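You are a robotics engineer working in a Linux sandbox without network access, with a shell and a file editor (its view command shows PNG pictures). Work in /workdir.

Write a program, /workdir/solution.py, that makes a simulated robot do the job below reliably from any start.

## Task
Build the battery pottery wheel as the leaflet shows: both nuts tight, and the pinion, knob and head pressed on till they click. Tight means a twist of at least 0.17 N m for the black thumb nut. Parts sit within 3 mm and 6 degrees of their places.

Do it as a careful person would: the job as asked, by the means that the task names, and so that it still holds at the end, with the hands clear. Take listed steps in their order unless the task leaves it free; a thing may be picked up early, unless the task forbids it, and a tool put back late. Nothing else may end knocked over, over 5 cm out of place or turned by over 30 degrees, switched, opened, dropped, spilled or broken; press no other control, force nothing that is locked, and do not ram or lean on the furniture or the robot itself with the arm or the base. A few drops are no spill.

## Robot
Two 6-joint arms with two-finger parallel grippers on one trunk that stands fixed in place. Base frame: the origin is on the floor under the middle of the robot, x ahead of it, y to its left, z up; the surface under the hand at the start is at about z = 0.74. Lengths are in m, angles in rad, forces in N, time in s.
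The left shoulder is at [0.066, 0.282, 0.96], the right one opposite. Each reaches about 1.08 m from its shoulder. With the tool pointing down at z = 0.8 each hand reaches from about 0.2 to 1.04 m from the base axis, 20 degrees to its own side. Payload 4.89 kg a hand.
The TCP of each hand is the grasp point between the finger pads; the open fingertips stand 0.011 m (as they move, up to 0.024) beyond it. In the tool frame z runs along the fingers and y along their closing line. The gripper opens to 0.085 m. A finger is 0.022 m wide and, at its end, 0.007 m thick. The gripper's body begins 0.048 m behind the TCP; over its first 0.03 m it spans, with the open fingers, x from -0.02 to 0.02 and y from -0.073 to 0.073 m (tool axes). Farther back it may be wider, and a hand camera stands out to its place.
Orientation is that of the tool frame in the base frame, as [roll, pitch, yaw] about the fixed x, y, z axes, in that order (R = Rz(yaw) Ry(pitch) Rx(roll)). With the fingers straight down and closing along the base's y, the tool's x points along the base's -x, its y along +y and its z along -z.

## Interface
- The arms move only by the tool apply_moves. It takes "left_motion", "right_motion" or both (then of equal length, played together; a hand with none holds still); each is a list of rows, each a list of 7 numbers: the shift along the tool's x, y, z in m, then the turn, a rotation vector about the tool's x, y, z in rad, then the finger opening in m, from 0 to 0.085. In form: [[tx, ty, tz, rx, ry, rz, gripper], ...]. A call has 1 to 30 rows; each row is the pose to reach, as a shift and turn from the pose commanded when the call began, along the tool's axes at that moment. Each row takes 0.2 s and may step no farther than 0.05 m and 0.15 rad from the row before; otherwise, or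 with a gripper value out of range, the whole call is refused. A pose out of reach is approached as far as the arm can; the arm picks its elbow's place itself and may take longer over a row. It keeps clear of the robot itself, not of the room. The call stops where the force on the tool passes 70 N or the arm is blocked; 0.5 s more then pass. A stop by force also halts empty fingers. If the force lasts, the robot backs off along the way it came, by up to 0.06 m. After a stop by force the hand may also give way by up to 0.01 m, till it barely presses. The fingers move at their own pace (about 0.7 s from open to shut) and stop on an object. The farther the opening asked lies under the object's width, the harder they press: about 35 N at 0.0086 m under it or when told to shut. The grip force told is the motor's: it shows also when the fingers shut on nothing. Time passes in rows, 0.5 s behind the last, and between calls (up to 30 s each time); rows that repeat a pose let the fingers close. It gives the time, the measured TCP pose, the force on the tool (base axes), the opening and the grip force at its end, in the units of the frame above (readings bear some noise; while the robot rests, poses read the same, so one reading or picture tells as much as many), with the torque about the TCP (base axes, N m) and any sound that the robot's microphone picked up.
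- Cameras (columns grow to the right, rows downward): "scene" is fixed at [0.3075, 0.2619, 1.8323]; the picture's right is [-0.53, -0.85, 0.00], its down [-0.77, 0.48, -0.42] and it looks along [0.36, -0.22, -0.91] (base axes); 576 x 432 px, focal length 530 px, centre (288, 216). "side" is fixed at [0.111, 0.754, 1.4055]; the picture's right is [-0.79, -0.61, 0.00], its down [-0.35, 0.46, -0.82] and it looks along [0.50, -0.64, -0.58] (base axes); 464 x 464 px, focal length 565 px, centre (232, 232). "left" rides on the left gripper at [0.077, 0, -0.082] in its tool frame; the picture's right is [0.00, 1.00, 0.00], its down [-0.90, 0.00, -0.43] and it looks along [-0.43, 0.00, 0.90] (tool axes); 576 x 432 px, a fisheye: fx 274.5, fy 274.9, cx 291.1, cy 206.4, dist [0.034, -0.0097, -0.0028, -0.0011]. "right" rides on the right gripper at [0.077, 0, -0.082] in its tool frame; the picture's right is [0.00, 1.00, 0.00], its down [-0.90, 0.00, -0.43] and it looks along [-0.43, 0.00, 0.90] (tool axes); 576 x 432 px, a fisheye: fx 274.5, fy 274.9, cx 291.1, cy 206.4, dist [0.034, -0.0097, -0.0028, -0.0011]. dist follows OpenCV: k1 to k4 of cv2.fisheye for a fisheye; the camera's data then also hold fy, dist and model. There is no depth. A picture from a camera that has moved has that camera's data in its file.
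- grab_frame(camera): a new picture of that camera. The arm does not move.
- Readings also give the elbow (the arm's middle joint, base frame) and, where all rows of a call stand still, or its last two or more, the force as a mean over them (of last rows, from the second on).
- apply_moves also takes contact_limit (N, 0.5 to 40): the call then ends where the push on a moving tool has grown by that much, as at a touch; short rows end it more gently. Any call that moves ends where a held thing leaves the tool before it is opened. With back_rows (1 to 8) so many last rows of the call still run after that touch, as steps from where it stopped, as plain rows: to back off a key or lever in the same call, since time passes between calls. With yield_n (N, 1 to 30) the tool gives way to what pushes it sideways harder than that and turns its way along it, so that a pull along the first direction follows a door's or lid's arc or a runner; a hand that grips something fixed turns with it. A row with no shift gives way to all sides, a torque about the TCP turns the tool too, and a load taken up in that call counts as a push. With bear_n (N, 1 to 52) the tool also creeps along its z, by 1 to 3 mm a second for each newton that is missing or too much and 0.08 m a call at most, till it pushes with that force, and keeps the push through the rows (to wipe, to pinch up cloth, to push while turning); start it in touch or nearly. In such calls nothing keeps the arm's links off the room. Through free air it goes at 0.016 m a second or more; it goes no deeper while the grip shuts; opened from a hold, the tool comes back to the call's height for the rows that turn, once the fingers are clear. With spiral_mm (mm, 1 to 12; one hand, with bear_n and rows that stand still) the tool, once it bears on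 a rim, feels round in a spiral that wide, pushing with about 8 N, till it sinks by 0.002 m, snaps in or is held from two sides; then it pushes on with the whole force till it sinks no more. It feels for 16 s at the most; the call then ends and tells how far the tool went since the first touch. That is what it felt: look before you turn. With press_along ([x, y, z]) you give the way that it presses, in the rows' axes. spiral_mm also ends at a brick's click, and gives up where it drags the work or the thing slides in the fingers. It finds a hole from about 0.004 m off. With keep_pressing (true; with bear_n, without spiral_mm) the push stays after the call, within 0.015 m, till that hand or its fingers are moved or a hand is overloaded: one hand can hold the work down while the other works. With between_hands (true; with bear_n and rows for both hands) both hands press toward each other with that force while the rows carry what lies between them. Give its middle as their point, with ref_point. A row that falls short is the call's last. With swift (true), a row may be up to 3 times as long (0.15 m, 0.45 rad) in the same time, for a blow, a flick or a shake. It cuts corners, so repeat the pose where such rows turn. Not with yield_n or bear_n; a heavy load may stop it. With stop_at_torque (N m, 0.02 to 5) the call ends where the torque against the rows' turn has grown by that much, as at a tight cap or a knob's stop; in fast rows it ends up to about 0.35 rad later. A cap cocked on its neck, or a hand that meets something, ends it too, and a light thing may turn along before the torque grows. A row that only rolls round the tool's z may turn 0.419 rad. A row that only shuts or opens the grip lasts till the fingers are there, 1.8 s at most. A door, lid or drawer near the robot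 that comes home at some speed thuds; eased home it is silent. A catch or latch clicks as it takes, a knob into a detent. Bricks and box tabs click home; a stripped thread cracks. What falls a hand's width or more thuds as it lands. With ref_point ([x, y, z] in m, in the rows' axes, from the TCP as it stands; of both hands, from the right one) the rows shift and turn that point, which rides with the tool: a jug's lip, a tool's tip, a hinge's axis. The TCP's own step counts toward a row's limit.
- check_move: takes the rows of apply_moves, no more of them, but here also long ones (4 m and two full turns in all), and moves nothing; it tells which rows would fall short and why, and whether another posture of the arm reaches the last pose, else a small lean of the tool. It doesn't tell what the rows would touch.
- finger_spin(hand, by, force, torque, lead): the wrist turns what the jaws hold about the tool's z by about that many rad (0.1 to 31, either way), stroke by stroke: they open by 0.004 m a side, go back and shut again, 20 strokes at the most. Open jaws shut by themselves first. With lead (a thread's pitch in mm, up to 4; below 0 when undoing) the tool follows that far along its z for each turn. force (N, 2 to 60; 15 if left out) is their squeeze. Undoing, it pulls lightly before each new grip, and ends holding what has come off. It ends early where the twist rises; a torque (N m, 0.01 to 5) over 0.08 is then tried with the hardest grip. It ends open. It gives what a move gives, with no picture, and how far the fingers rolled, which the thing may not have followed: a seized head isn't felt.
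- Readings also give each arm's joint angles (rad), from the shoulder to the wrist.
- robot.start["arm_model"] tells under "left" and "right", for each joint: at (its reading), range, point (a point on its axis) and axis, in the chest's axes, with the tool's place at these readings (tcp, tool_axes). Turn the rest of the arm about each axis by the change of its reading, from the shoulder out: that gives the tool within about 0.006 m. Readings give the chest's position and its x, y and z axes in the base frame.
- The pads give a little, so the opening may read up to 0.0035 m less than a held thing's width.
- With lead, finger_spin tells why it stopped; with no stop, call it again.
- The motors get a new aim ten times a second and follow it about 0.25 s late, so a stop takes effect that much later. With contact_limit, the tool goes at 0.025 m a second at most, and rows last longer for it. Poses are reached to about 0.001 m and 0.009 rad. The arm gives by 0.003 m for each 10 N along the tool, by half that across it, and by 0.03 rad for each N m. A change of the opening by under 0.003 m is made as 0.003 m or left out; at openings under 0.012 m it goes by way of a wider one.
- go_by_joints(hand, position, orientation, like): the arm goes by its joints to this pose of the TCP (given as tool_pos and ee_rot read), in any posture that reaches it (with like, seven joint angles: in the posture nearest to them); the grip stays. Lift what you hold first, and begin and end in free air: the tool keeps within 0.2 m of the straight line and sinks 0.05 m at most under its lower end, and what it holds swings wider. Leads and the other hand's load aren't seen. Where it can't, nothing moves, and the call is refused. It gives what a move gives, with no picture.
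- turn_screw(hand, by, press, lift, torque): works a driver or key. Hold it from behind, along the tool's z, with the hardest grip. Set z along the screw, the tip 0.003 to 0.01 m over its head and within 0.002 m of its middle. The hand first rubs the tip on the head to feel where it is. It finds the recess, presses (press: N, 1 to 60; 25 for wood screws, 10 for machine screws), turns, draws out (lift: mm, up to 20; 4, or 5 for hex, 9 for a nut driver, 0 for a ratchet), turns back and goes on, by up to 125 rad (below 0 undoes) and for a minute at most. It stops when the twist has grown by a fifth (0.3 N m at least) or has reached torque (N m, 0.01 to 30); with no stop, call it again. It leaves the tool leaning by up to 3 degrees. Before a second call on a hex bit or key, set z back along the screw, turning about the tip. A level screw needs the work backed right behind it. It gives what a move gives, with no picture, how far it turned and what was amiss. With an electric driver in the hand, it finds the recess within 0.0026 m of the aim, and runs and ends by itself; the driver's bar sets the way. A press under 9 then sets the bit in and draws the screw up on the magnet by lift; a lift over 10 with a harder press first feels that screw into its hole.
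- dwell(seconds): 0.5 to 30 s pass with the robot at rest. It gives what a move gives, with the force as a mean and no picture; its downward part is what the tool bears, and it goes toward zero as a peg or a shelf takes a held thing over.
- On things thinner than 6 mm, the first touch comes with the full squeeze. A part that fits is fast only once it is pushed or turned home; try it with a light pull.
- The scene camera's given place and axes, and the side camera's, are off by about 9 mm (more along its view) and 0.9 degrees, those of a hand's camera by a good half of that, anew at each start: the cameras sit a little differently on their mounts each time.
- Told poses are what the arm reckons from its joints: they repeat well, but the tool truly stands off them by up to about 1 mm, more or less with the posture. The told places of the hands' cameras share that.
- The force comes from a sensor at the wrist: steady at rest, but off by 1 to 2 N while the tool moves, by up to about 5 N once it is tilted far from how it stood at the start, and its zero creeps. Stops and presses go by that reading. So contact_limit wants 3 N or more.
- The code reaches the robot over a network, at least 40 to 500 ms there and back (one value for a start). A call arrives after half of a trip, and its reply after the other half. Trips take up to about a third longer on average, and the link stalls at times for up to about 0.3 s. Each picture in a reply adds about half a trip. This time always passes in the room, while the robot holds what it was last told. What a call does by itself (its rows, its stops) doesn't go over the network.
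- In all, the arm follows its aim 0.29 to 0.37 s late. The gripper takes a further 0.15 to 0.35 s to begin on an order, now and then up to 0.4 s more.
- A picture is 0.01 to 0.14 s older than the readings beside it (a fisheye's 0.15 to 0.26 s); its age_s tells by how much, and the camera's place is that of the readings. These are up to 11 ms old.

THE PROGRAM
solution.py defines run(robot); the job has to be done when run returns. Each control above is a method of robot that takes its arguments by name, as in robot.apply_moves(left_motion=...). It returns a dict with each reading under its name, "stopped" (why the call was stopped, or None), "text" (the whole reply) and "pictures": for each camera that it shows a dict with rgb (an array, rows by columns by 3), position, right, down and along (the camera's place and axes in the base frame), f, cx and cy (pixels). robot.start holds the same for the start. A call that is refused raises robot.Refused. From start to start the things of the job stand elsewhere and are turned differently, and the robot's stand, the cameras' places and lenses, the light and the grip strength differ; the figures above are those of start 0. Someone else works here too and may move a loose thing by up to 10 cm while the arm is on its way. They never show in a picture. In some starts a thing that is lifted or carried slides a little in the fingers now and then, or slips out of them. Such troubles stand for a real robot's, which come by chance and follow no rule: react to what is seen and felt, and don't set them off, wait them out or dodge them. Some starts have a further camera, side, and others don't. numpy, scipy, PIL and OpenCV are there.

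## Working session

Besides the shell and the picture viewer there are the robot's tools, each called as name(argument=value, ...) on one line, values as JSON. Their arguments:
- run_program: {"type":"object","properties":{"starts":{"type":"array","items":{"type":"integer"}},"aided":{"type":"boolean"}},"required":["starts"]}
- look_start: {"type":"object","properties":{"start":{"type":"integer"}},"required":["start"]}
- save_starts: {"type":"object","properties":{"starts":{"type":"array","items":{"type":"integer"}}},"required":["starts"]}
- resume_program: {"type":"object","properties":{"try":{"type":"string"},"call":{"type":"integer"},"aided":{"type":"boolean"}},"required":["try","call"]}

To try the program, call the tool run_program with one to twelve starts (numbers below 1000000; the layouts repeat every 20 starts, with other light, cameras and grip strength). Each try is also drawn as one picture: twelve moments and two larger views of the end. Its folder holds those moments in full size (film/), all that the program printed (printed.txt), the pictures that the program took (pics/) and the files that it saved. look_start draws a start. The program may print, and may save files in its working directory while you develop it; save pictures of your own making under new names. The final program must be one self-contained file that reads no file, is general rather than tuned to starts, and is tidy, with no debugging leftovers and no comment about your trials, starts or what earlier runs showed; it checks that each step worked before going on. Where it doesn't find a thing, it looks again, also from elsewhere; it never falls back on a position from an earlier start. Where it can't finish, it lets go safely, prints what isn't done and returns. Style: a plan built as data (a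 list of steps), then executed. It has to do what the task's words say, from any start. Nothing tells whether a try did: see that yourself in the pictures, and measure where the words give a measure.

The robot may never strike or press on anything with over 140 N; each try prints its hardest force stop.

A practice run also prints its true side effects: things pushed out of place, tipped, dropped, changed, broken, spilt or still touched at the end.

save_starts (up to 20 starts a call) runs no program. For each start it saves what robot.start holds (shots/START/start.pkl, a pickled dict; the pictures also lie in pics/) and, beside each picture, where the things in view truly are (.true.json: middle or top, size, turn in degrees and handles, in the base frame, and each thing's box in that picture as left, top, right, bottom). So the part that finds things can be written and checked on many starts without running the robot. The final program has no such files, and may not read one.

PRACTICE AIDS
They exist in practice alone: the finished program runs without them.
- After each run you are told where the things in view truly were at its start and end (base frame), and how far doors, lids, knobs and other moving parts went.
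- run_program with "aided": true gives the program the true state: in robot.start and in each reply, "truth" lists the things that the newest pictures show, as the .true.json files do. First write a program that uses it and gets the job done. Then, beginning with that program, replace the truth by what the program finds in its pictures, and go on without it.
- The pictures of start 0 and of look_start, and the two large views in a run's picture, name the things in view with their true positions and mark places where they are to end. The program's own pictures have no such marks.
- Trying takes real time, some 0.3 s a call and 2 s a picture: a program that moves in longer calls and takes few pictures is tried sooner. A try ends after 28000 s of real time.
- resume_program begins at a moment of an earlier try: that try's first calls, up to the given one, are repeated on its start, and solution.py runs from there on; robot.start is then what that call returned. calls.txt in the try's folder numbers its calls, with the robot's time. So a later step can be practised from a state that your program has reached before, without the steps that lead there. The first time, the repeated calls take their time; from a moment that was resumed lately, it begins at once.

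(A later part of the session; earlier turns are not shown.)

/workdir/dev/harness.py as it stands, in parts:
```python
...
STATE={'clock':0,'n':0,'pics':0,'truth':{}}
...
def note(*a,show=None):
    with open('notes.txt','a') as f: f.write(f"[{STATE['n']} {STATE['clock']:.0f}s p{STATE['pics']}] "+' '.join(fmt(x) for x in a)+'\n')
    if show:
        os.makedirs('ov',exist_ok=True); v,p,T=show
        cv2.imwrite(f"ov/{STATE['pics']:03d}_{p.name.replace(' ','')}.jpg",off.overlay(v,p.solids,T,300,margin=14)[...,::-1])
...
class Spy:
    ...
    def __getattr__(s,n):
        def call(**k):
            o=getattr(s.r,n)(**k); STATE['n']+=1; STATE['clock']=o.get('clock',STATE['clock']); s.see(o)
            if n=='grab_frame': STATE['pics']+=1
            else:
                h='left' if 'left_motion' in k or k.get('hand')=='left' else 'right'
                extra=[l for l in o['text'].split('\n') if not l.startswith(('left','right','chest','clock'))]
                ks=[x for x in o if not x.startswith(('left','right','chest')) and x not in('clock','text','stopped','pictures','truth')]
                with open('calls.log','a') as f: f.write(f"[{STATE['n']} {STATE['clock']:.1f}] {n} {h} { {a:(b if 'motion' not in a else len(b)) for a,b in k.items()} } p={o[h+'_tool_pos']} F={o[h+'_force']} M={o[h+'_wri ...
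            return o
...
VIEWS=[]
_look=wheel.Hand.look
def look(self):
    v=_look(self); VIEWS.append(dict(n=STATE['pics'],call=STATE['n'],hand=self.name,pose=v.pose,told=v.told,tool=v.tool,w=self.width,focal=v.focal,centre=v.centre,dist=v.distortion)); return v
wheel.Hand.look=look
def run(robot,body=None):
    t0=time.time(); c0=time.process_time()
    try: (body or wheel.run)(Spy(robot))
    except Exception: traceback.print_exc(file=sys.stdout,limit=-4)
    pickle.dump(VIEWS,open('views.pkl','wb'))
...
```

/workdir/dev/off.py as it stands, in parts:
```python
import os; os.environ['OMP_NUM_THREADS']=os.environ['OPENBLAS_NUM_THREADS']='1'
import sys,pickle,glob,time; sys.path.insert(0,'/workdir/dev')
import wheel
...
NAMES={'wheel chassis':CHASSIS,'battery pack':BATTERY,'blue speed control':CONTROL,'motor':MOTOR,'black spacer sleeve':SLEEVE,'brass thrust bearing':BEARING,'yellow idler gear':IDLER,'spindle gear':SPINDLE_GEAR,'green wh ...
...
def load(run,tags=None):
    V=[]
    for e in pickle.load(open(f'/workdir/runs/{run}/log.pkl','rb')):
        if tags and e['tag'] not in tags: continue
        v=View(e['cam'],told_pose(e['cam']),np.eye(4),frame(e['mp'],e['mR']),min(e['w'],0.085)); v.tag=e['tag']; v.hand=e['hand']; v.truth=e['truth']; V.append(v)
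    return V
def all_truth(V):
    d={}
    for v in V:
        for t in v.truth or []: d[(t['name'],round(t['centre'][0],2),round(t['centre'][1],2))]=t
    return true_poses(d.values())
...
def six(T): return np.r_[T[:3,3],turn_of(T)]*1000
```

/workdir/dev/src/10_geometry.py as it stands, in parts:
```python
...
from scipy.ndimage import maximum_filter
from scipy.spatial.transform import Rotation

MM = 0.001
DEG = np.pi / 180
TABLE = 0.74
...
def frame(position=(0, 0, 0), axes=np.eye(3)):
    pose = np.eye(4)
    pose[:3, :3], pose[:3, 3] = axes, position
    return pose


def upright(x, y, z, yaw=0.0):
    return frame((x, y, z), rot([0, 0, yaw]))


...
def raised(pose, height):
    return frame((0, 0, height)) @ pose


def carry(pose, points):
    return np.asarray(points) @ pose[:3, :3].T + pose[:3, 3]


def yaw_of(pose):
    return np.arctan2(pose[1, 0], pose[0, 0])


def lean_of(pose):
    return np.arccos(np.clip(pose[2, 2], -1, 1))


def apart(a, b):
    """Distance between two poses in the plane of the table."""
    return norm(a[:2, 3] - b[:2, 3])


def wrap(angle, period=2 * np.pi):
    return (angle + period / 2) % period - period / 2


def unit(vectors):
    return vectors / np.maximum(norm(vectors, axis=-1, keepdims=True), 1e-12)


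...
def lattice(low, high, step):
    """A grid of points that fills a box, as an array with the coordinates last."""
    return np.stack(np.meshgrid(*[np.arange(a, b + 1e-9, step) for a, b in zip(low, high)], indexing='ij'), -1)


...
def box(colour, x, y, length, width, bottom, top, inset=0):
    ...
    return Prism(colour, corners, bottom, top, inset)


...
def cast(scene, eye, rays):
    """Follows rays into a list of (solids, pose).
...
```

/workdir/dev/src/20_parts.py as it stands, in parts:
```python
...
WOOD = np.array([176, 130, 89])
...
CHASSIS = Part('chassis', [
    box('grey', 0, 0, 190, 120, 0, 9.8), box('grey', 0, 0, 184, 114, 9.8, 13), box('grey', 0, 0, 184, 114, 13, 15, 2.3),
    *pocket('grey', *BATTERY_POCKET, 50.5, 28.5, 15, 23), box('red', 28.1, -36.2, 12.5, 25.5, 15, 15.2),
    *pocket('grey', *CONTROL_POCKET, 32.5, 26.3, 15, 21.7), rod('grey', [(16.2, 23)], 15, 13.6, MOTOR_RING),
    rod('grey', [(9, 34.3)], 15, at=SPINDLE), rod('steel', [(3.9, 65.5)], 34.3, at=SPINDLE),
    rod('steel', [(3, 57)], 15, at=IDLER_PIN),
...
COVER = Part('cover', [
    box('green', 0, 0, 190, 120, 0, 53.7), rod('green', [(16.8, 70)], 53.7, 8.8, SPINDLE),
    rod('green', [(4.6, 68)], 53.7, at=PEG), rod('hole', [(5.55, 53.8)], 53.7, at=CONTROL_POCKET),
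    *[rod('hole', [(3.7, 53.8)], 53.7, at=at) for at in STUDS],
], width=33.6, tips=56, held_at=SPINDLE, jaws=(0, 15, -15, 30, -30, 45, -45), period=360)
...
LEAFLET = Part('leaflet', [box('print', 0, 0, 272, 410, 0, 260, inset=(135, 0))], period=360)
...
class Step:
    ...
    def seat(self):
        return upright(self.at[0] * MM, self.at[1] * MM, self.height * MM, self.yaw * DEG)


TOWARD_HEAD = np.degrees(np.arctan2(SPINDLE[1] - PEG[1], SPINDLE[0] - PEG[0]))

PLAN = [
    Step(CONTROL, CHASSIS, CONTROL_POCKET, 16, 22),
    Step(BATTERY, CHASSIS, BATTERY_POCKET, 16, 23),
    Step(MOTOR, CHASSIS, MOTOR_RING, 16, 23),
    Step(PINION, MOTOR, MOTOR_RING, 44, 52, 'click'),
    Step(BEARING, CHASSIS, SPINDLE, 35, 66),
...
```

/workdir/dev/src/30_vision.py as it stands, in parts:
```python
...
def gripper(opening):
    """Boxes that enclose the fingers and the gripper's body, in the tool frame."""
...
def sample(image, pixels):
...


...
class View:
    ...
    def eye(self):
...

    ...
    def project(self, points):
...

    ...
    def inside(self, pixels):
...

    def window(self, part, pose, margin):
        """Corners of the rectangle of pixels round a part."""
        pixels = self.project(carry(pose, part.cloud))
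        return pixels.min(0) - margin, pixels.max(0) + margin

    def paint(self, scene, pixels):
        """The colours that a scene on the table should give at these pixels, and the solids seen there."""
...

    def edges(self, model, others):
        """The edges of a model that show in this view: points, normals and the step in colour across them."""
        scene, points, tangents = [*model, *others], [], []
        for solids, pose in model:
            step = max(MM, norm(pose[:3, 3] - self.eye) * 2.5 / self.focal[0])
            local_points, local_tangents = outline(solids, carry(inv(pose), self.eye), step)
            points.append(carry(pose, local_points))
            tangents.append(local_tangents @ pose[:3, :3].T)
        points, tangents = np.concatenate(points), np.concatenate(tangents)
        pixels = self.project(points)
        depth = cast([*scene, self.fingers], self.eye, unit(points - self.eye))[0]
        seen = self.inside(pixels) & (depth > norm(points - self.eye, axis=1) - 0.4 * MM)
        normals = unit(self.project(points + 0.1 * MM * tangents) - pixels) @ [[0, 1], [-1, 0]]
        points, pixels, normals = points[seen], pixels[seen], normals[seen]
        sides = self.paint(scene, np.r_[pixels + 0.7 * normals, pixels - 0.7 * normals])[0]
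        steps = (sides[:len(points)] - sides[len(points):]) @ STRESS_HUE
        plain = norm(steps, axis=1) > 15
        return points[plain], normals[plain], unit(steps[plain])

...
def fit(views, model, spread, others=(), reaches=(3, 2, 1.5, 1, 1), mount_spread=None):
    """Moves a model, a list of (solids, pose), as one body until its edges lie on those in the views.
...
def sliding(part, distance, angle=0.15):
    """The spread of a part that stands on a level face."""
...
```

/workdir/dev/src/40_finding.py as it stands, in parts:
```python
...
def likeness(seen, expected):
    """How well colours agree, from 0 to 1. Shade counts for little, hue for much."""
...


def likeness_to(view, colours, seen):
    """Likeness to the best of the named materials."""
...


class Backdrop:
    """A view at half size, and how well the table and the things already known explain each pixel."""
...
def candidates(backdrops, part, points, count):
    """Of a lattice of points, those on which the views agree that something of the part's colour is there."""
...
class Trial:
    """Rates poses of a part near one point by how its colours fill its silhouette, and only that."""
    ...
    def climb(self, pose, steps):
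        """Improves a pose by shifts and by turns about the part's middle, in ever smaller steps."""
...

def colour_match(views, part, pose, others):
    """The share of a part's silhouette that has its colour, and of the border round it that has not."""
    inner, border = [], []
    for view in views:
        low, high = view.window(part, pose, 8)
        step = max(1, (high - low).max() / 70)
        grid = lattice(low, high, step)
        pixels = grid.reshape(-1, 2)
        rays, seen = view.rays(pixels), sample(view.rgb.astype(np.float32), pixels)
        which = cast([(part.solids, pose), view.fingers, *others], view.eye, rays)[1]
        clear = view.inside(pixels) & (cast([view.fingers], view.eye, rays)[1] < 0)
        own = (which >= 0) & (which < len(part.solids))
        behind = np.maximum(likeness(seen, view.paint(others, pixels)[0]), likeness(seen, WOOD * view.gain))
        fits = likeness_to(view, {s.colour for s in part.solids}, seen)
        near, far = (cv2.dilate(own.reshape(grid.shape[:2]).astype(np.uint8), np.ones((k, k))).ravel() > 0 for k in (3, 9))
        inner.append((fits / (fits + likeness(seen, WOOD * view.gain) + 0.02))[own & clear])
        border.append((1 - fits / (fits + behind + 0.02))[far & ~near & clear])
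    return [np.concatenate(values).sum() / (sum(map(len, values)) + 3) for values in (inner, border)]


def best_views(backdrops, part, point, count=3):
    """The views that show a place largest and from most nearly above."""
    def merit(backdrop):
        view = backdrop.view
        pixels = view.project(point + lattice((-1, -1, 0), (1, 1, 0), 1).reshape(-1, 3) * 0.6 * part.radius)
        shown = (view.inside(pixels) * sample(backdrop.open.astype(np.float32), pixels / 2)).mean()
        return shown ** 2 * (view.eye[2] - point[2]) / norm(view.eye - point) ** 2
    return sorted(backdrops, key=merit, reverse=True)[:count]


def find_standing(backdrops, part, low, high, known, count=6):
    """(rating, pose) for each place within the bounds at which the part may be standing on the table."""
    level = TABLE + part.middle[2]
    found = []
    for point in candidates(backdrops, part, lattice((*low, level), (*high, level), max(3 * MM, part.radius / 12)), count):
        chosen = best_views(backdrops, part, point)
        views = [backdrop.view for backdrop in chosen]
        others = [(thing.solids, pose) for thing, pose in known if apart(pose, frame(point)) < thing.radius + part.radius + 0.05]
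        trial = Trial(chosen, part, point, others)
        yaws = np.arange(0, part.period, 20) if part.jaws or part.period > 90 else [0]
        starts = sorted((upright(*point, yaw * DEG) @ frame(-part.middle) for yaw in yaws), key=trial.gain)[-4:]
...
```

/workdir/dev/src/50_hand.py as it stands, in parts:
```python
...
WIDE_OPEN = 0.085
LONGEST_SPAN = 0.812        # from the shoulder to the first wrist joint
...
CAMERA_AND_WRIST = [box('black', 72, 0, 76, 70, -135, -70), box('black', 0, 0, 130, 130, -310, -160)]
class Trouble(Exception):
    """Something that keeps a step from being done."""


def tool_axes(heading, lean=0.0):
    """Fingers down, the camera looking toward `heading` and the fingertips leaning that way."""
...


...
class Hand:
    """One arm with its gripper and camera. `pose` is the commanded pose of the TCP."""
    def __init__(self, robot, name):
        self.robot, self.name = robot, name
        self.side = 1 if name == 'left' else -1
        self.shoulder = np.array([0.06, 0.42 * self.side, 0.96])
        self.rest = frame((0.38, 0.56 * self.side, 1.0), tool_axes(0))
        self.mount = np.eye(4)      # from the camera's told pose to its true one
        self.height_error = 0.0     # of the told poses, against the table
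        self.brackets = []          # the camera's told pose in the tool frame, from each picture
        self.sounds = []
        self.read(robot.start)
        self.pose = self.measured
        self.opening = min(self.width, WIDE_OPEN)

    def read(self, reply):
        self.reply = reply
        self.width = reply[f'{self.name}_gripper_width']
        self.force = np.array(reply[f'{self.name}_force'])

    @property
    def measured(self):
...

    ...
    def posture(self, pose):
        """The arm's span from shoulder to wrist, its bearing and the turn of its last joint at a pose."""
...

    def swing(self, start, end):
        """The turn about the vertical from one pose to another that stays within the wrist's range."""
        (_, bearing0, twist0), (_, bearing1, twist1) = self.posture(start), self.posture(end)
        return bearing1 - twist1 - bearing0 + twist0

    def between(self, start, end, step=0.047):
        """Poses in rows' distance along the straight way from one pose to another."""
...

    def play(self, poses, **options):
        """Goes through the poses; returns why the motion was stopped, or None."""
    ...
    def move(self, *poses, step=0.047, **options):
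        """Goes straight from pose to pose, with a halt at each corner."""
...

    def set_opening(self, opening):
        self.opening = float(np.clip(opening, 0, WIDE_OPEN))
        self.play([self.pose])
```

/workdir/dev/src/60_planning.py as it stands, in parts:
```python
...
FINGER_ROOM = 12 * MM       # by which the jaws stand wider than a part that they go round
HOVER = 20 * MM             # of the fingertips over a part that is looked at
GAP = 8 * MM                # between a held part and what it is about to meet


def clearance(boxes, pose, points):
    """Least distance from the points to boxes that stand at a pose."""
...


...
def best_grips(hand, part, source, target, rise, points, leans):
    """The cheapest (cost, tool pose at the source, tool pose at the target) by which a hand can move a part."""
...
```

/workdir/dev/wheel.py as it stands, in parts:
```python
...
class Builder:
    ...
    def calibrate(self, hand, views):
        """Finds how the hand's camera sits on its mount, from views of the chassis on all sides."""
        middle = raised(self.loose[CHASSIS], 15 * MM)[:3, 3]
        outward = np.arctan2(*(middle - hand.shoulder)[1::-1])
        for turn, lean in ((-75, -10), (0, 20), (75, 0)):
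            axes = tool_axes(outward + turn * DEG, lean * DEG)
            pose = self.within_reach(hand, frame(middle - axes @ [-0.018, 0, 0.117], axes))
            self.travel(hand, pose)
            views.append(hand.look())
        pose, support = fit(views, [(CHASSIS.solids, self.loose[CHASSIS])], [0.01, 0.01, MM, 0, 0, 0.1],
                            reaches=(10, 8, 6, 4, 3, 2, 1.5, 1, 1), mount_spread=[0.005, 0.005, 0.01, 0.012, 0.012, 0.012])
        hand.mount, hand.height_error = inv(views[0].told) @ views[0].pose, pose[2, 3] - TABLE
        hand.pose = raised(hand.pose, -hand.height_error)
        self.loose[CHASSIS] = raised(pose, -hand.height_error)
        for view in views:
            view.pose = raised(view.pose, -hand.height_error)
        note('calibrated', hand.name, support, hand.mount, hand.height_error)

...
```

View /workdir/tmp/a.png

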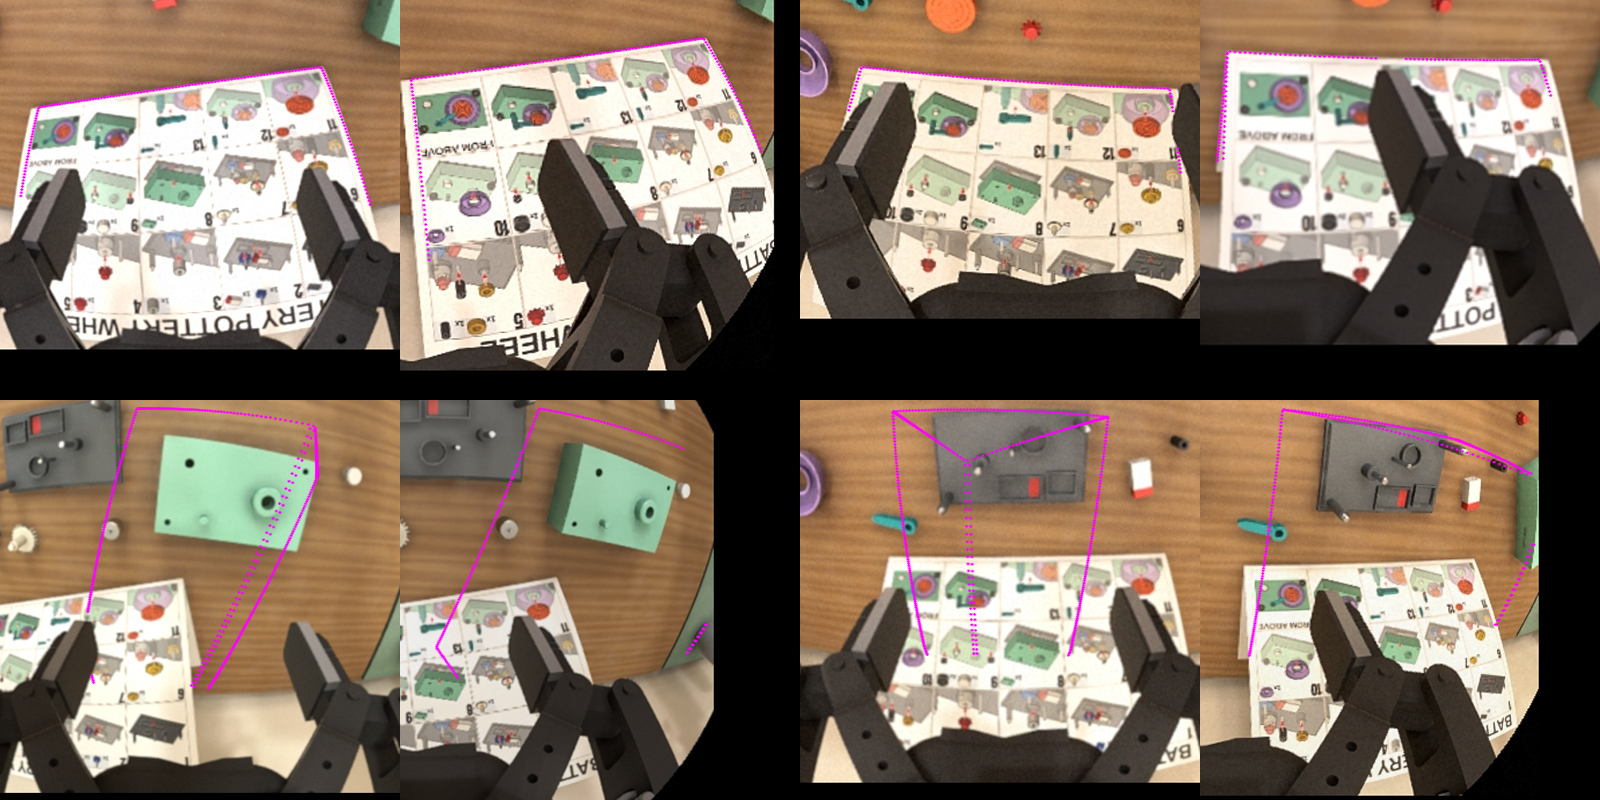

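```bash
cd /workdir; python3 - <<'E'
s=open('dev/src/40_finding.py').read()
a=s.index('def colour_match(')
s=s[:a]+'''def colour_match(views, part, pose, others):
    """How far a part's silhouette has its colours while the border round it has not, from 0 to 1."""
    inner, border = [], []
    for view in views:
        low, high = view.window(part, pose, 8)
        grid = lattice(low, high, max(1, (high - low).max() / 70))
        pixels = grid.reshape(-1, 2)
        rays, seen = view.rays(pixels), sample(view.rgb.astype(np.float32), pixels)
        which = cast([(part.solids, pose), *others], view.eye, rays)[1]
        own = (which >= 0) & (which < len(part.solids))
        clear = view.inside(pixels) & (cast([view.fingers], view.eye, rays)[1] < 0)
        wooden = likeness(seen, WOOD * view.gain)
        behind = np.maximum(wooden, likeness(seen, view.paint(others, pixels)[0]))
        fits = likeness_to(view, {solid.colour for solid in part.solids}, seen)
        near, far = (maximum_filter(own.reshape(grid.shape[:2]), size).ravel() for size in (3, 9))
        inner.append((fits / (fits + wooden + 0.02))[own & clear])
        border.append((1 - fits / (fits + behind + 0.02))[far & ~near & clear])
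    inner, border = (np.concatenate(values).sum() / (sum(map(len, values)) + 3) for values in (inner, border))
    return inner * border ** 2


def rate(views, part, pose, spread, others, **options):
    """Fits a part from a pose; gives how sure it is that the part is there, from 0 to 1, and the fitted pose."""
    toothed = isinstance(part.solids[0], Gear)
    pose, support = max((fit(views, [(part.solids, pose @ upright(0, 0, 0, phase * part.period * DEG))], spread, others, **options)
                         for phase in ((0, -1 / 3, 1 / 3) if toothed else (0,))), key=lambda result: result[1])
    return support * colour_match(views, part, pose, others), pose


def neighbours(known, part, pose):
    return [(thing.solids, at) for thing, at in known if thing is not part and apart(at, pose) < thing.radius + part.radius + 0.05]


def best_views(backdrops, part, point, count=3):
    """The backdrops that show a place largest and from most nearly above."""
    def merit(backdrop):
        view = backdrop.view
        shown = view.shows(point + lattice((-1, -1, 0), (1, 1, 0), 1).reshape(-1, 3) * 0.6 * part.radius).mean()
        return shown ** 2 * (view.eye[2] - point[2]) / norm(view.eye - point) ** 2
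    merits = np.array([merit(backdrop) for backdrop in backdrops])
    return [backdrops[i] for i in np.argsort(-merits)[:count] if merits[i] >= 0.2 * merits.max()]


def match_standing(backdrops, part, point, yaws, known):
    """The best (rating, pose) of a part that stands upright with its middle near a point."""
    chosen, others = best_views(backdrops, part, point), neighbours(known, part, frame(point))
    trial = Trial(chosen, part, point, others)
    starts = sorted((upright(*point, yaw) @ frame(-part.middle) for yaw in yaws), key=trial.gain)[-4:]
    steps = [part.radius / 6, part.radius / 6, 0, 0, 0, 0.15 * (part.period > 90)]
    pose = max((trial.climb(start, steps) for start in starts), key=lambda result: result[0])[1]
    reaches = (12, 8, 5, 3, 2, 1.5) if part.radius > 0.1 else (3, 2, 1.5, 1, 1)
    return rate([backdrop.view for backdrop in chosen], part, pose, sliding(part, 0.01), others, reaches=reaches)


def find_standing(backdrops, part, area, known, level=TABLE):
    """(rating, pose) for each place in an area at which the part may be standing."""
    level += part.middle[2]
    if part is LEAFLET:
        points, yaws = lattice((0.95, -0.2, level), (1.1, 0.2, level), 0.15).reshape(-1, 3), [0]
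    else:
        grid = lattice((*area[0], level), (*area[1], level), max(3 * MM, part.radius / 12))
        points = candidates(backdrops, part, grid, 3 if part.radius > 0.04 else 6)
        yaws = np.arange(0, part.period, 20) * DEG if part.period > 90 else [0]
    return [match_standing(backdrops, part, point, yaws, known) for point in points]


'''
open('dev/src/40_finding.py','w').write(s)
s=open('dev/src/30_vision.py').read()
s=s.replace('''    def window(self''','''    def shows(self, points, others=()):
        """Which of the points are in the picture and hidden neither by the fingers nor by other things."""
        depth = cast([self.fingers, *others], self.eye, unit(points - self.eye))[0]
        return self.inside(self.project(points)) & (depth > norm(points - self.eye, axis=1) - 0.4 * MM)

    def window(self''')
s=s.replace('''        pixels = self.project(points)
        depth = cast([*scene, self.fingers], self.eye, unit(points - self.eye))[0]
        seen = self.inside(pixels) & (depth > norm(points - self.eye, axis=1) - 0.4 * MM)
''','''        pixels, seen = self.project(points), self.shows(points, scene)
''')
open('dev/src/30_vision.py','w').write(s)
s=open('dev/src/50_hand.py').read()
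s=s.replace('''        self.sounds = []
''','''        self.heard = ''             # all sounds since this was last cleared
''')
s=s.replace('''        self.force = np.array(reply[f'{self.name}_force'])
''','''        self.heard += str(reply.get('heard', ''))
''')
open('dev/src/50_hand.py','w').write(s)
E
cat > dev/src/70_builder.py <<'E'
# ---------------------------------------------------------------- what stands where

WORK_AREA = np.array([(0.33, -0.65), (1.08, 0.65)])
SURE = 0.11                 # least rating at which a part counts as seen


class Bench:
    """The poses of all things whose place is known."""

    def __init__(self):
        self.loose = {}         # in the base frame; the chassis and the leaflet are among them
        self.mounted = {}       # in the frame of the chassis

    def pose_of(self, part):
        return self.loose[CHASSIS] @ self.mounted[part] if part in self.mounted else self.loose[part]

    def things(self, without=()):
        parts = [*self.loose, *(self.mounted if CHASSIS in self.loose else ())]
        return [(part, self.pose_of(part)) for part in parts if part not in without]

    def points(self, without=()):
        """Points on everything that a hand could run into."""
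        return np.concatenate([np.zeros((0, 3))] + [carry(pose, part.cloud) for part, pose in self.things(without)])

    def sight(self, views, part, spread, **options):
        """(rating, pose) of a part near its known pose."""
        pose = self.pose_of(part)
        return rate(views, part, pose, spread, neighbours(self.things(), part, pose), **options)

    def sight_wheel(self, views, others=()):
        """Measures where the chassis with all its parts stands; tells whether it is about where it was."""
        model = [(part.solids, self.pose_of(part)) for part in (CHASSIS, *self.mounted)]
        pose, support = fit(views, model, sliding(CHASSIS, 0.004, 0.05), others, reaches=(6, 4, 2.5, 1.5, 1, 1))
        note('chassis', support, inv(self.loose[CHASSIS]) @ pose)
        if support > 0.2:
            self.loose[CHASSIS] = pose
        return support > 0.2

    def gone(self, views):
        """The loose things whose places these views show well, but without them."""
        gone = []
        for part, pose in list(self.loose.items()):
            others = neighbours(self.things(), part, pose)
            points = carry(pose, part.cloud[::5])
            good = [view for view in views if view.shows(points, () if part is CHASSIS else others).mean() > 0.85
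                    and unit(view.eye - pose[:3, 3])[2] > 0.7]
            if not good or part is LEAFLET:
                continue
            if part is CHASSIS:
                there = self.sight_wheel(good)
            else:
                rating, pose = self.sight(good, part, sliding(part, 0.003))
                there = rating > 0.6 * SURE
                note('stock', part.name, rating) if rating < 0.2 else None
            if not there:
                gone.append(part)
        return gone

    def find(self, views, parts, area):
        """Looks for parts in the views and enters those that it finds, the large ones first."""
        for group in ([CHASSIS], [LEAFLET], [part for part in parts if part not in (CHASSIS, LEAFLET)]):
            group = [part for part in group if part in parts]
            known = self.things()
            backdrops = [Backdrop(view, known) for view in views] if group else []
            matches = []
            for part in group:
                if part is CHASSIS and COVER in self.mounted:
                    found = find_standing(backdrops, COVER, area, known, TABLE + self.mounted[COVER][2, 3])
                    found = [(rating, pose @ inv(self.mounted[COVER])) for rating, pose in found]
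                else:
                    found = find_standing(backdrops, part, area, known)
                matches += [(rating, part, pose) for rating, pose in found if rating > SURE]
            for rating, part, pose in sorted(matches, key=lambda match: -match[0]):
                middle = carry(pose, part.middle)
                taken = any(norm(carry(at, thing.middle) - middle) < 12 * MM for thing, at in self.loose.items())
                if part not in self.loose and not taken:
                    self.loose[part] = pose
                    note('found', part.name, rating, pose)

    def spots(self, part):
        """Free places on the table for a part, as (x, y, room round it)."""
        points = self.points([part])[:, :2]
        grid = lattice(*WORK_AREA, 0.02).reshape(-1, 2)
        grid = grid[[cv2.pointPolygonTest(self.table_top, tuple(point), True) > part.radius for point in grid]]
        return np.c_[grid, cKDTree(points).query(grid)[0] - part.radius]


# ---------------------------------------------------------------- doing the job

TRIES = 6
CARRY_HEIGHT = TABLE + 0.08     # clears every loose part
NUT_TORQUE = 0.24


class Builder:
    def __init__(self, robot):
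        self.robot = robot
        self.hands = [Hand(robot, name) for name in ('left', 'right')]
        self.bench = Bench()
        self.load = None

    # Moving about.

    def travel(self, hand, target):
        """Goes to a pose by the lowest way that is clear, with the other hand out of the way."""
        for other in self.hands:
            if other is not hand and target is not hand.rest and apart(other.pose, other.rest) > 0.02:
                self.travel(other, other.rest)
        points = self.bench.points()
        bodies = [(gripper(max(hand.opening, hand.width)) + CAMERA_AND_WRIST, np.eye(4))]
        below = 25 * MM
        if hand.load:
            part, held = hand.load
            bodies.append(([box('black', *part.middle[:2] / MM, *(part.high - part.low)[:2] / MM, 0, part.height / MM)], held))
            below = max(below, hand.pose[2, 3] - carry(hand.pose @ held, part.cloud)[:, 2].min())
        lowest = max(hand.pose[2, 3], target[2, 3], CARRY_HEIGHT + below if apart(hand.pose, target) > 0.015 else 0)
        best = (-np.inf, None)
        for height in lowest + np.arange(0, 0.2, 0.02):
            corners = [hand.nearest_reached(raised(pose, height - pose[2, 3])) for pose in (hand.pose, target)]
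            way = corners[:1] + hand.between(*corners, step=0.015)
            room = min(clearance(boxes, pose @ offset, points) for pose in way for boxes, offset in bodies)
            best = max(best, (room, corners), key=lambda choice: choice[0])
            if room > 15 * MM:
                break
        stops = [pose for pose, end in zip(best[1], (hand.pose, target)) if norm(pose - end) > 1e-6]
        hand.go(*stops, target, step=0.028 if hand.load else 0.047)

    # Looking.

    def calibrate(self, hand, views):
        """Finds how the hand's camera sits on its mount, with further views of the chassis from three sides."""
        middle = raised(self.bench.loose[CHASSIS], 15 * MM)[:3, 3]
        outward = np.arctan2(*(middle - hand.shoulder)[1::-1])
        for turn, lean in ((-75, -10), (0, 20), (75, 0)):
            axes = tool_axes(outward + turn * DEG, lean * DEG)
            self.travel(hand, hand.nearest_reached(frame(middle - axes @ [-0.018, 0, 0.117], axes)))
            views.append(hand.look())
        pose, support = fit(views, [(CHASSIS.solids, self.bench.loose[CHASSIS])], [0.01, 0.01, MM, 0, 0, 0.1],
                            reaches=(10, 8, 6, 4, 3, 2, 1.5, 1, 1), mount_spread=[0.005, 0.005, 0.01, 0.012, 0.012, 0.012])
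        note('calibrated', hand.name, support, inv(views[0].told) @ views[0].pose, pose[2, 3] - TABLE)
        if support < 0.4:
            raise Trouble('the chassis did not stay where it was seen')
        error = pose[2, 3] - TABLE
        hand.mount, hand.height_error = inv(views[0].told) @ views[0].pose, hand.height_error + error
        hand.pose, self.bench.loose[CHASSIS] = raised(hand.pose, -error), raised(pose, -error)
        for view in views:
            view.pose = raised(view.pose, -error)

    def sweep(self, hand, shift=0.0):
        """Views of a hand's half of the table from high up."""
        views = []
        for x, y in ((0.57, 0.4), (0.78, 0.4), (0.78, 0.12), (0.57, 0.12)):
            self.travel(hand, frame((x - shift, (y - 2 * shift) * hand.side, 1.04), tool_axes(5 * shift)))
            views.append(hand.look())
        return views

    def survey(self):
        """Calibrates both cameras and finds everything on the table."""
        views = []
        for hand in self.hands:
            for attempt in range(3):
                own = self.sweep(hand, 0.03 * attempt)
                self.bench.loose.pop(CHASSIS, None)
                self.bench.find(own, [CHASSIS, LEAFLET] if LEAFLET not in self.bench.loose else [CHASSIS], WORK_AREA)
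                if CHASSIS in self.bench.loose and self.attempt(self.calibrate, hand, own):
                    break
            else:
                raise Trouble('the chassis was not found')
            views += own
        self.bench.loose.pop(LEAFLET, None)
        self.bench.find(views, self.missing() + [LEAFLET], WORK_AREA)
        feet = np.concatenate([carry(pose, part.cloud) for part, pose in self.bench.things([LEAFLET])])
        self.bench.table_top = cv2.convexHull(feet[:, :2].astype(np.float32))

    def missing(self):
        parts = [CHASSIS] + [step.part for step in PLAN]
        return [part for part in parts if part not in self.bench.loose and part not in self.bench.mounted]

    def update(self, views, area):
        for part in self.bench.gone(views):
            note('gone', part.name)
            del self.bench.loose[part]
        self.bench.find(views, self.missing(), area)

    def search(self, wanted, near=None):
        """Looks for missing things, round a place and then all over the table, until the wanted ones are found."""
        if near is not None:
            hand = min(self.hands, key=lambda hand: norm(hand.shoulder[:2] - near) + 0.1 * (apart(hand.pose, hand.rest) < 0.02))
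            hand.opening = WIDE_OPEN
            outward, views = np.arctan2(*(near - hand.shoulder[:2])[::-1]), []
            for turn in (-60, 0, 60):
                axes = tool_axes(outward + turn * DEG)
                self.travel(hand, hand.nearest_reached(frame((*near - 0.03 * axes[:2, 0], TABLE + 0.19), axes)))
                views.append(hand.look())
            self.update(views, near + [[-0.2], [0.2]])
        for attempt in range(2):
            if not set(wanted) & set(self.missing()):
                return
            for hand in self.hands:
                hand.opening = WIDE_OPEN
            self.update([view for hand in self.hands for view in self.sweep(hand, 0.04 * attempt)], WORK_AREA)
        for part in set(wanted) & set(self.missing()):
            raise Hopeless(f'the {part.name} was not found')

    # Handling.

    def take(self, hand, part, grip):
        """Looks at a part from close by, grips it and measures how it sits in the fingers."""
        bench = self.bench
        rise = part.height - part.tips * MM + HOVER
        hand.opening = part.width * MM + FINGER_ROOM
        self.travel(hand, raised(grip, rise))
        view = hand.look()
        rating, pose = bench.sight([view], part, sliding(part, 0.005), reaches=(6, 4, 2.5, 1.5, 1, 1))
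        note('see ' + part.name, rating, inv(bench.loose[part]) @ pose, show=(view, part, pose))
        if rating < 0.6 * SURE:
            raise Lost(part, bench.loose.pop(part))
        grip = (pose if part.jaws else frame(pose[:3, 3], bench.loose[part][:3, :3])) @ inv(bench.loose[part]) @ grip
        bench.loose[part] = pose
        if hand.move(raised(grip, rise - HOVER / 2), grip, contact_limit=6) and hand.pose[2, 3] > grip[2, 3] + 2 * MM:
            raise Lost(part, bench.loose.pop(part))
        hand.set_opening(0)
        del bench.loose[part]
        if abs(hand.width - part.width * MM) > 3.5 * MM:
            raise Lost(part, pose)
        view = hand.look()
        pose, support = fit([view], [(part.solids, pose)], sliding(part, MM, 0.03), neighbours(bench.things(), part, pose))
        hand.load = part, inv(hand.pose) @ pose
        note('held', support, hand.width, hand.load[1], show=(view, part, pose))
        hand.go(raised(hand.pose, 0.02))

    def release(self, hand, part):
        hand.load = None
        hand.set_opening(hand.width + FINGER_ROOM if hand.opening == 0 else hand.opening)
        hand.go(hand.nearest_reached(raised(hand.pose, part.height - part.tips * MM + HOVER)))

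    def check_load(self, hand, view):
        """Whether the held part still sits in the fingers as it did."""
        part, held = hand.load
        pose = hand.pose @ held
        found, support = fit([view], [(part.solids, pose)], sliding(part, 0.003, 0), neighbours(self.bench.things(), part, pose),
                             reaches=(6, 4, 2.5, 1.5, 1, 1))
        note('load', support, inv(hand.pose) @ frame(found[:3, 3], hand.pose[:3, :3]) @ frame(-held[:3, 3]), show=(view, part, found))
        return apart(found, pose) < 1.2 * MM

    def put_down(self, hand, place):
        """Stands the held part on the table; `place` is the pose of the tool there."""
        part, held = hand.load
        self.travel(hand, raised(place, 25 * MM))
        hand.move(raised(place, -15 * MM), contact_limit=4)
        hand.check_hold()
        pose = hand.pose @ held
        self.bench.loose[part] = upright(*pose[:2, 3], TABLE, yaw_of(pose))
        self.release(hand, part)

    def seat_for(self, step, held_pose):
        """Where the step's part has to go, turned as little as may be from the way that it is held."""
        part, seat = step.part, self.bench.loose[CHASSIS] @ step.seat
        if step.onto is not CHASSIS:
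            home = next(earlier.seat for earlier in PLAN if earlier.part is step.onto)
            seat[:2, 3] = (self.bench.pose_of(step.onto) @ inv(home) @ step.seat)[:2, 3]
        wanted, yaw = yaw_of(seat), yaw_of(held_pose)
        if step.meshes:
            other = self.bench.pose_of(step.meshes)
            toward = np.arctan2(*(other - seat)[1::-1, 3])
            wanted = toward + part.period * (DEG / 2 - (yaw_of(other) - toward - np.pi) / step.meshes.period)
        if part.jaws or step.meshes:
            yaw += wrap(wanted - yaw, part.period * DEG)
        return upright(*seat[:3, 3], yaw)

    def way_to_seat(self, step, source, points):
        """The cheapest (cost, grip, tool pose at the seat, hand) for a step whose part stands at `source`."""
        leans = (0,) if step.finish == 'tighten' else LEANS
        target = self.bench.loose[CHASSIS] @ step.seat
        return min(((*best_grips(hand, step.part, source, target, step.rise, points, leans), hand) for hand in self.hands),
                   key=lambda way: way[0])

    def bring_nearer(self, step):
        """Moves a part to a free place from which one hand can take it to its seat."""
        part, source, points = step.part, self.bench.loose[step.part], self.bench.points([step.part])
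        spots = self.bench.spots(part)
        spots = spots[spots[:, 2] > 15 * MM]
        costs = (norm(spots[:, :2] - source[:2, 3], axis=1) + norm(spots[:, :2] - (0.6, 0), axis=1) * 1.5
                 - 6 * np.minimum(spots[:, 2], 0.05))
        for x, y, _ in spots[np.argsort(costs)[:40]]:
            spot = upright(x, y, TABLE, yaw_of(source))
            cost, grip, place, hand = min(((*best_grips(hand, part, source, spot, 25 * MM, points, LEANS), hand)
                                           for hand in self.hands), key=lambda way: way[0])
            if cost < np.inf and self.way_to_seat(step, spot, points)[0] < np.inf:
                note('relay', part.name, hand.name, x, y)
                self.take(hand, part, grip)
                self.put_down(hand, place)
                return
        raise Hopeless(f'no hand can take the {part.name} to its place')

    def line_up(self, hand, step, place):
        """Brings the held part over its seat; gives the seat as it is measured from there."""
        part, held = hand.load
        hover = raised(self.seat_for(step, place @ held), step.rise) @ inv(held)
        wide = part.radius > 0.04
        self.travel(hand, hand.nearest_reached(raised(hover, 0.02) @ frame((-part.radius, 0, 0))) if wide else hover)
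        view = hand.look()
        if not self.bench.sight_wheel([view], [(part.solids, hand.pose @ held)]):
            raise Lost(CHASSIS, self.bench.loose[CHASSIS])
        if wide:
            self.travel(hand, raised(self.seat_for(step, place @ held), step.rise) @ inv(held))
            view = hand.look()
        if not self.check_load(hand, view):
            raise Trouble(f'the {part.name} slid in the fingers')
        return self.seat_for(step, hand.pose @ held)

    def lower(self, hand, step, seat):
        """Lowers the held part until it rests on something; gives how high it is then over its seat."""
        part, held = hand.load
        home = seat @ inv(held)
        hand.go(raised(home, step.rise - GAP / 2))
        hand.move(raised(home, -2.5 * MM), contact_limit=8)
        hand.check_hold()
        note('down', inv(seat) @ hand.measured @ held)
        return hand.measured[2, 3] - home[2, 3]

    def press(self, hand, part):
        """Presses a part on until it clicks."""
        for force in (22, 27):
            hand.play([hand.pose] * 6, bear_n=force)
            note('pressed', force, hand.heard)
            if 'snap' in hand.heard:
                return
        raise Hopeless(f'the {part.name} did not click')

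    def tighten(self, hand):
        """Runs a nut down its stud and tightens it."""
        hand.load, hand.opening = None, hand.width + FINGER_ROOM
        for _ in range(5):
            hand.read(self.robot.finger_spin(hand=hand.name, by=25, force=20, torque=NUT_TORQUE, lead=1.0))
            hand.pose = hand.measured
            note('spun', hand.reply['fingers rolled'], hand.reply['stopped'])
            if hand.reply['stopped'] or len(hand.reply['text'].split('\n')) > 22:
                return

    def put_in(self, step):
        bench, part = self.bench, step.part
        if self.way_to_seat(step, bench.loose[part], bench.points([part]))[0] == np.inf:
            self.bring_nearer(step)
        cost, grip, place, hand = self.way_to_seat(step, bench.loose[part], bench.points([part]))
        note('way', part.name, hand.name, cost, lean_of(grip @ np.diag([1, -1, -1, 1])))
        hand.origin = grip
        self.take(hand, part, grip)
        seat = self.line_up(hand, step, place)
        hand.heard = ''
        height = self.lower(hand, step, seat)
        if step.finish == 'click':
            self.press(hand, part)
        elif step.finish == 'tighten':
            self.tighten(hand)
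        elif height > 2 * MM:
            hand.go(raised(hand.pose, step.rise - height))
            raise Trouble(f'the {part.name} did not go home')
        self.release(hand, part)
        view = hand.look()
        bench.mounted[part] = inv(bench.loose[CHASSIS]) @ seat
        bench.sight_wheel([view])
        rating, pose = bench.sight([view], part, sliding(part, 0.002))
        note('placed', rating, inv(bench.pose_of(part)) @ pose, show=(view, part, pose))
        bench.mounted[part] = inv(bench.loose[CHASSIS]) @ pose

    def attempt(self, action, *arguments):
        """Tries an action. After a trouble, frees the hands and finds what went astray."""
        try:
            action(*arguments)
            return True
        except Trouble as trouble:
            note('TROUBLE', trouble)
            for hand in self.hands:
                if hand.load:
                    self.attempt(self.put_down, hand, hand.origin)
                elif hand.pose[2, 3] < TABLE + 0.15:
                    hand.set_opening(hand.width + FINGER_ROOM if hand.opening == 0 else hand.opening)
                    hand.go(hand.nearest_reached(raised(hand.pose, 0.06)))
            if isinstance(trouble, Lost):
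                self.search([trouble.part], trouble.near)
            return False

    def carry_out(self, step):
        for _ in range(TRIES):
            self.search([CHASSIS, step.part])
            if self.attempt(self.put_in, step):
                return
        raise Hopeless(f'the {step.part.name} could not be put in')


def run(robot):
    builder = Builder(robot)
    builder.survey()
    for step in PLAN:
        builder.carry_out(step)
    for hand in builder.hands:
        builder.travel(hand, hand.rest)
E
python3 - <<'E'
s=open('/workdir/dev/src/50_hand.py').read()
s=s.replace('''    """Something that keeps a step from being done."""
''','''    """Something went wrong with a step, which can be tried again."""


class Lost(Trouble):
    """A thing is not where it was taken to be."""

    def __init__(self, part, pose):
        super().__init__(f'the {part.name} is not where it should be')
        self.part, self.near = part, pose[:2, 3]


class Hopeless(Exception):
    """The job cannot be finished."""
''')
s=s.replace('''        self.read(robot.start)
''','''        self.load = None            # the held part and its pose in the tool frame
        self.read(robot.start)
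''')
s=s.replace('''    def swing(self''','''    def nearest_reached(self, pose):
        """The pose, drawn toward the shoulder as far as is needed to reach it."""
        inward = frame((*unit(self.shoulder[:2] - pose[:2, 3]) * 3 * MM, 0))
        while self.posture(pose)[0] > LONGEST_SPAN:
            pose = inward @ pose
        return pose

    def swing(self''')
s=s.replace('''    def set_opening(''','''    def go(self, *poses, **options):
        """Like move, through free air."""
        stopped = self.move(*poses, **options)
        self.check_hold()
        if stopped:
            raise Trouble(f'the {self.name} hand did not get where it was sent: {stopped}')

    def check_hold(self):
        if self.load and self.width < self.load[0].width * MM - 6 * MM:
            part, self.load = self.load[0], None
            raise Lost(part, self.pose)

    def set_opening(''')
open('/workdir/dev/src/50_hand.py','w').write(s)
s=open('/workdir/dev/src/20_parts.py').read()
s=s.replace('''self.yaw * DEG)
''','''self.yaw * DEG)

    @property
    def rise(self):
        """Height over the seat from which the part is lowered."""
        return (self.entry - self.height) * MM + GAP
''')
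open('/workdir/dev/src/20_parts.py','w').write(s)
s=open('/workdir/dev/src/60_planning.py').read()
s=s.replace('''about to meet
''','''about to meet
LEANS = (0, 8 * DEG, 16 * DEG)      # a tool that leans outward reaches farther
''')
open('/workdir/dev/src/60_planning.py','w').write(s)
s=open('/workdir/dev/src/10_geometry.py').read()
s=s.replace("from scipy.spatial.transform","from scipy.spatial import cKDTree\nfrom scipy.spatial.transform")
open('/workdir/dev/src/10_geometry.py','w').write(s)
s=open('/workdir/dev/harness.py').read()
s=s.replace('''    v=_look(self); VIEWS''','''    v=_look(self)
    if self.load:
        for t in STATE.get('last') or []:
            if (off.NAMES.get(t['name']) is self.load[0] or 'nut' in t['name'] and 'nut' in self.load[0].name) and t['centre'][2]>0.75 and np.linalg.norm(t['centre']-v.tool[:3,3])<0.08:
                note('   truth in hand',(wheel.carry(np.linalg.inv(v.tool),t['centre'])-wheel.carry(self.load[1],self.load[0].middle))*1000,'tilt',t.get('tilt'))
    VIEWS''').replace("if n=='grab_frame': STATE['pics']+=1","if n=='grab_frame': STATE['pics']+=1; STATE['last']=o.get('truth')").replace("v.distortion))","v.distortion,truth=STATE.get('last')))")
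open('/workdir/dev/harness.py','w').write(s)
E
dev/build.sh
cat > tmp/d.py <<'E'
import sys; sys.path.insert(0,'/workdir/dev')
from off import *
M=pickle.load(open('tmp/mounts.pkl','rb'))
for k in map(int,sys.argv[1:]):
    R={}
    wheel.note=lambda *a,**kw: R.__setitem__(a[1]+str(len(R)),round(float(a[2]),2)) if a[0]=='found' else print(*a[:3])
    V=load(f'006_start{k}'); tr=all_truth(V); t0=time.time()
    b=Bench(); b.find([v for v in V if v.hand=='right' and v.tag=='survey'],[CHASSIS,LEAFLET],WORK_AREA); print(k,R); R.clear()
    for v in V: v.pose=v.told@M[k,v.hand]
    b=Bench(); b.find(V,[CHASSIS,LEAFLET]+[s.part for s in PLAN],WORK_AREA)
    print(k,len(b.loose),R,'worst',max((round(min(apart(b.loose[p],tr[q]) for q in tr if q.name==p.name)*1000,1),p.name) for p in tr if p in b.loose),six(b.loose[LEAFLET])[[0,1,5]],round(time.time()-t0))
    print('gone',[p.name for p in b.gone(V)])
E
python3 tmp/d.py 0 1 2 > tmp/o1 2>&1 & python3 tmp/d.py 3 4 5 > tmp/o2 2>&1; wait; cat tmp/o1 tmp/o2 | grep -v "^chassis" | grep -v "^ " | cut -c1-520
```

```text
0 {'chassis0': 0.26, 'leaflet1': 0.44}
0 18 {'chassis0': 0.47, 'leaflet1': 0.61, 'cover2': 0.73, 'slip pan3': 0.63, 'thumb nut4': 0.55, 'wheel head5': 0.52, 'thumb nut6': 0.52, 'spacer sleeve7': 0.52, 'guide post8': 0.45, 'guide arm9': 0.44, 'thrust bearing10': 0.44, 'idler gear11': 0.41, 'speed control12': 0.36, 'speed knob13': 0.32, 'battery pack14': 0.29, 'pinion15': 0.26, 'spindle gear16': 0.24, 'motor17': 0.17} worst (np.float64(1.7), 'idler gear') [1006.08  136.75  149.2 ] 24
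gone []
1 {'chassis0': 0.31, 'leaflet1': 0.68}
1 18 {'chassis0': 0.45, 'leaflet1': 0.66, 'cover2': 0.72, 'guide arm3': 0.63, 'guide post4': 0.57, 'slip pan5': 0.53, 'spacer sleeve6': 0.51, 'thumb nut7': 0.49, 'thumb nut8': 0.39, 'speed control9': 0.34, 'wheel head10': 0.34, 'idler gear11': 0.33, 'speed knob12': 0.26, 'pinion13': 0.25, 'spindle gear14': 0.23, 'thrust bearing15': 0.22, 'battery pack16': 0.14, 'motor17': 0.12} worst (np.float64(11.2), 'battery pack') [1110.24   94.46  -72.86] 23
stock battery pack 0.14740957643979827
stock motor 0.15426313192400684
gone []
2 {'chassis0': 0.23, 'leaflet1': 0.77}
2 18 {'chassis0': 0.39, 'leaflet1': 0.72, 'cover2': 0.61, 'guide arm3': 0.55, 'thrust bearing4': 0.47, 'thumb nut5': 0.46, 'guide post6': 0.42, 'slip pan7': 0.41, 'spacer sleeve8': 0.38, 'thumb nut9': 0.38, 'speed control10': 0.34, 'speed knob11': 0.33, 'wheel head12': 0.28, 'pinion13': 0.28, 'idler gear14': 0.17, 'spindle gear15': 0.16, 'motor16': 0.16, 'battery pack17': 0.12} worst (np.float64(11.4), 'battery pack') [1068.87  -49.93  179.06] 23
stock idler gear 0.18923903849079227
stock spindle gear 0.15915226541316047
stock motor 0.157553858154683
stock battery pack 0.11199640066796526
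gone []
3 {'chassis0': 0.27, 'leaflet1': 0.7}
3 18 {'chassis0': 0.42, 'leaflet1': 0.47, 'cover2': 0.65, 'thumb nut3': 0.54, 'guide arm4': 0.51, 'slip pan5': 0.49, 'thumb nut6': 0.47, 'spacer sleeve7': 0.44, 'thrust bearing8': 0.37, 'speed control9': 0.35, 'guide post10': 0.34, 'idler gear11': 0.31, 'pinion12': 0.28, 'battery pack13': 0.26, 'spindle gear14': 0.22, 'speed knob15': 0.19, 'wheel head16': 0.18, 'motor17': 0.11} worst (np.float64(327.7), 'pinion') [1059.1    52.3    54.38] 24
stock motor 0.1652820833335079
gone []
4 {'chassis0': 0.47, 'leaflet1': 0.62}
4 18 {'chassis0': 0.42, 'leaflet1': 0.68, 'guide arm2': 0.66, 'thumb nut3': 0.57, 'cover4': 0.56, 'slip pan5': 0.55, 'spacer sleeve6': 0.44, 'guide post7': 0.43, 'thumb nut8': 0.42, 'thrust bearing9': 0.4, 'speed control10': 0.32, 'pinion11': 0.31, 'battery pack12': 0.31, 'idler gear13': 0.24, 'wheel head14': 0.18, 'speed knob15': 0.18, 'motor16': 0.17, 'spindle gear17': 0.11} worst (np.float64(287.3), 'pinion') [1070.46  153.38    4.69] 22
stock wheel head 0.1403397027616545
stock motor 0.17143051068240184
stock spindle gear 0.16084276612131013
gone []
5 {'chassis0': 0.36, 'leaflet1': 0.65}
5 18 {'chassis0': 0.47, 'leaflet1': 0.67, 'cover2': 0.5, 'thrust bearing3': 0.5, 'slip pan4': 0.48, 'thumb nut5': 0.48, 'guide post6': 0.45, 'spacer sleeve7': 0.41, 'thumb nut8': 0.37, 'wheel head9': 0.37, 'pinion10': 0.36, 'guide arm11': 0.31, 'speed control12': 0.31, 'idler gear13': 0.29, 'battery pack14': 0.27, 'speed knob15': 0.24, 'motor16': 0.23, 'spindle gear17': 0.16} worst (np.float64(186.8), 'pinion') [1106.62   25.87   78.33] 23
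stock spindle gear 0.17771290299213707
gone []
```

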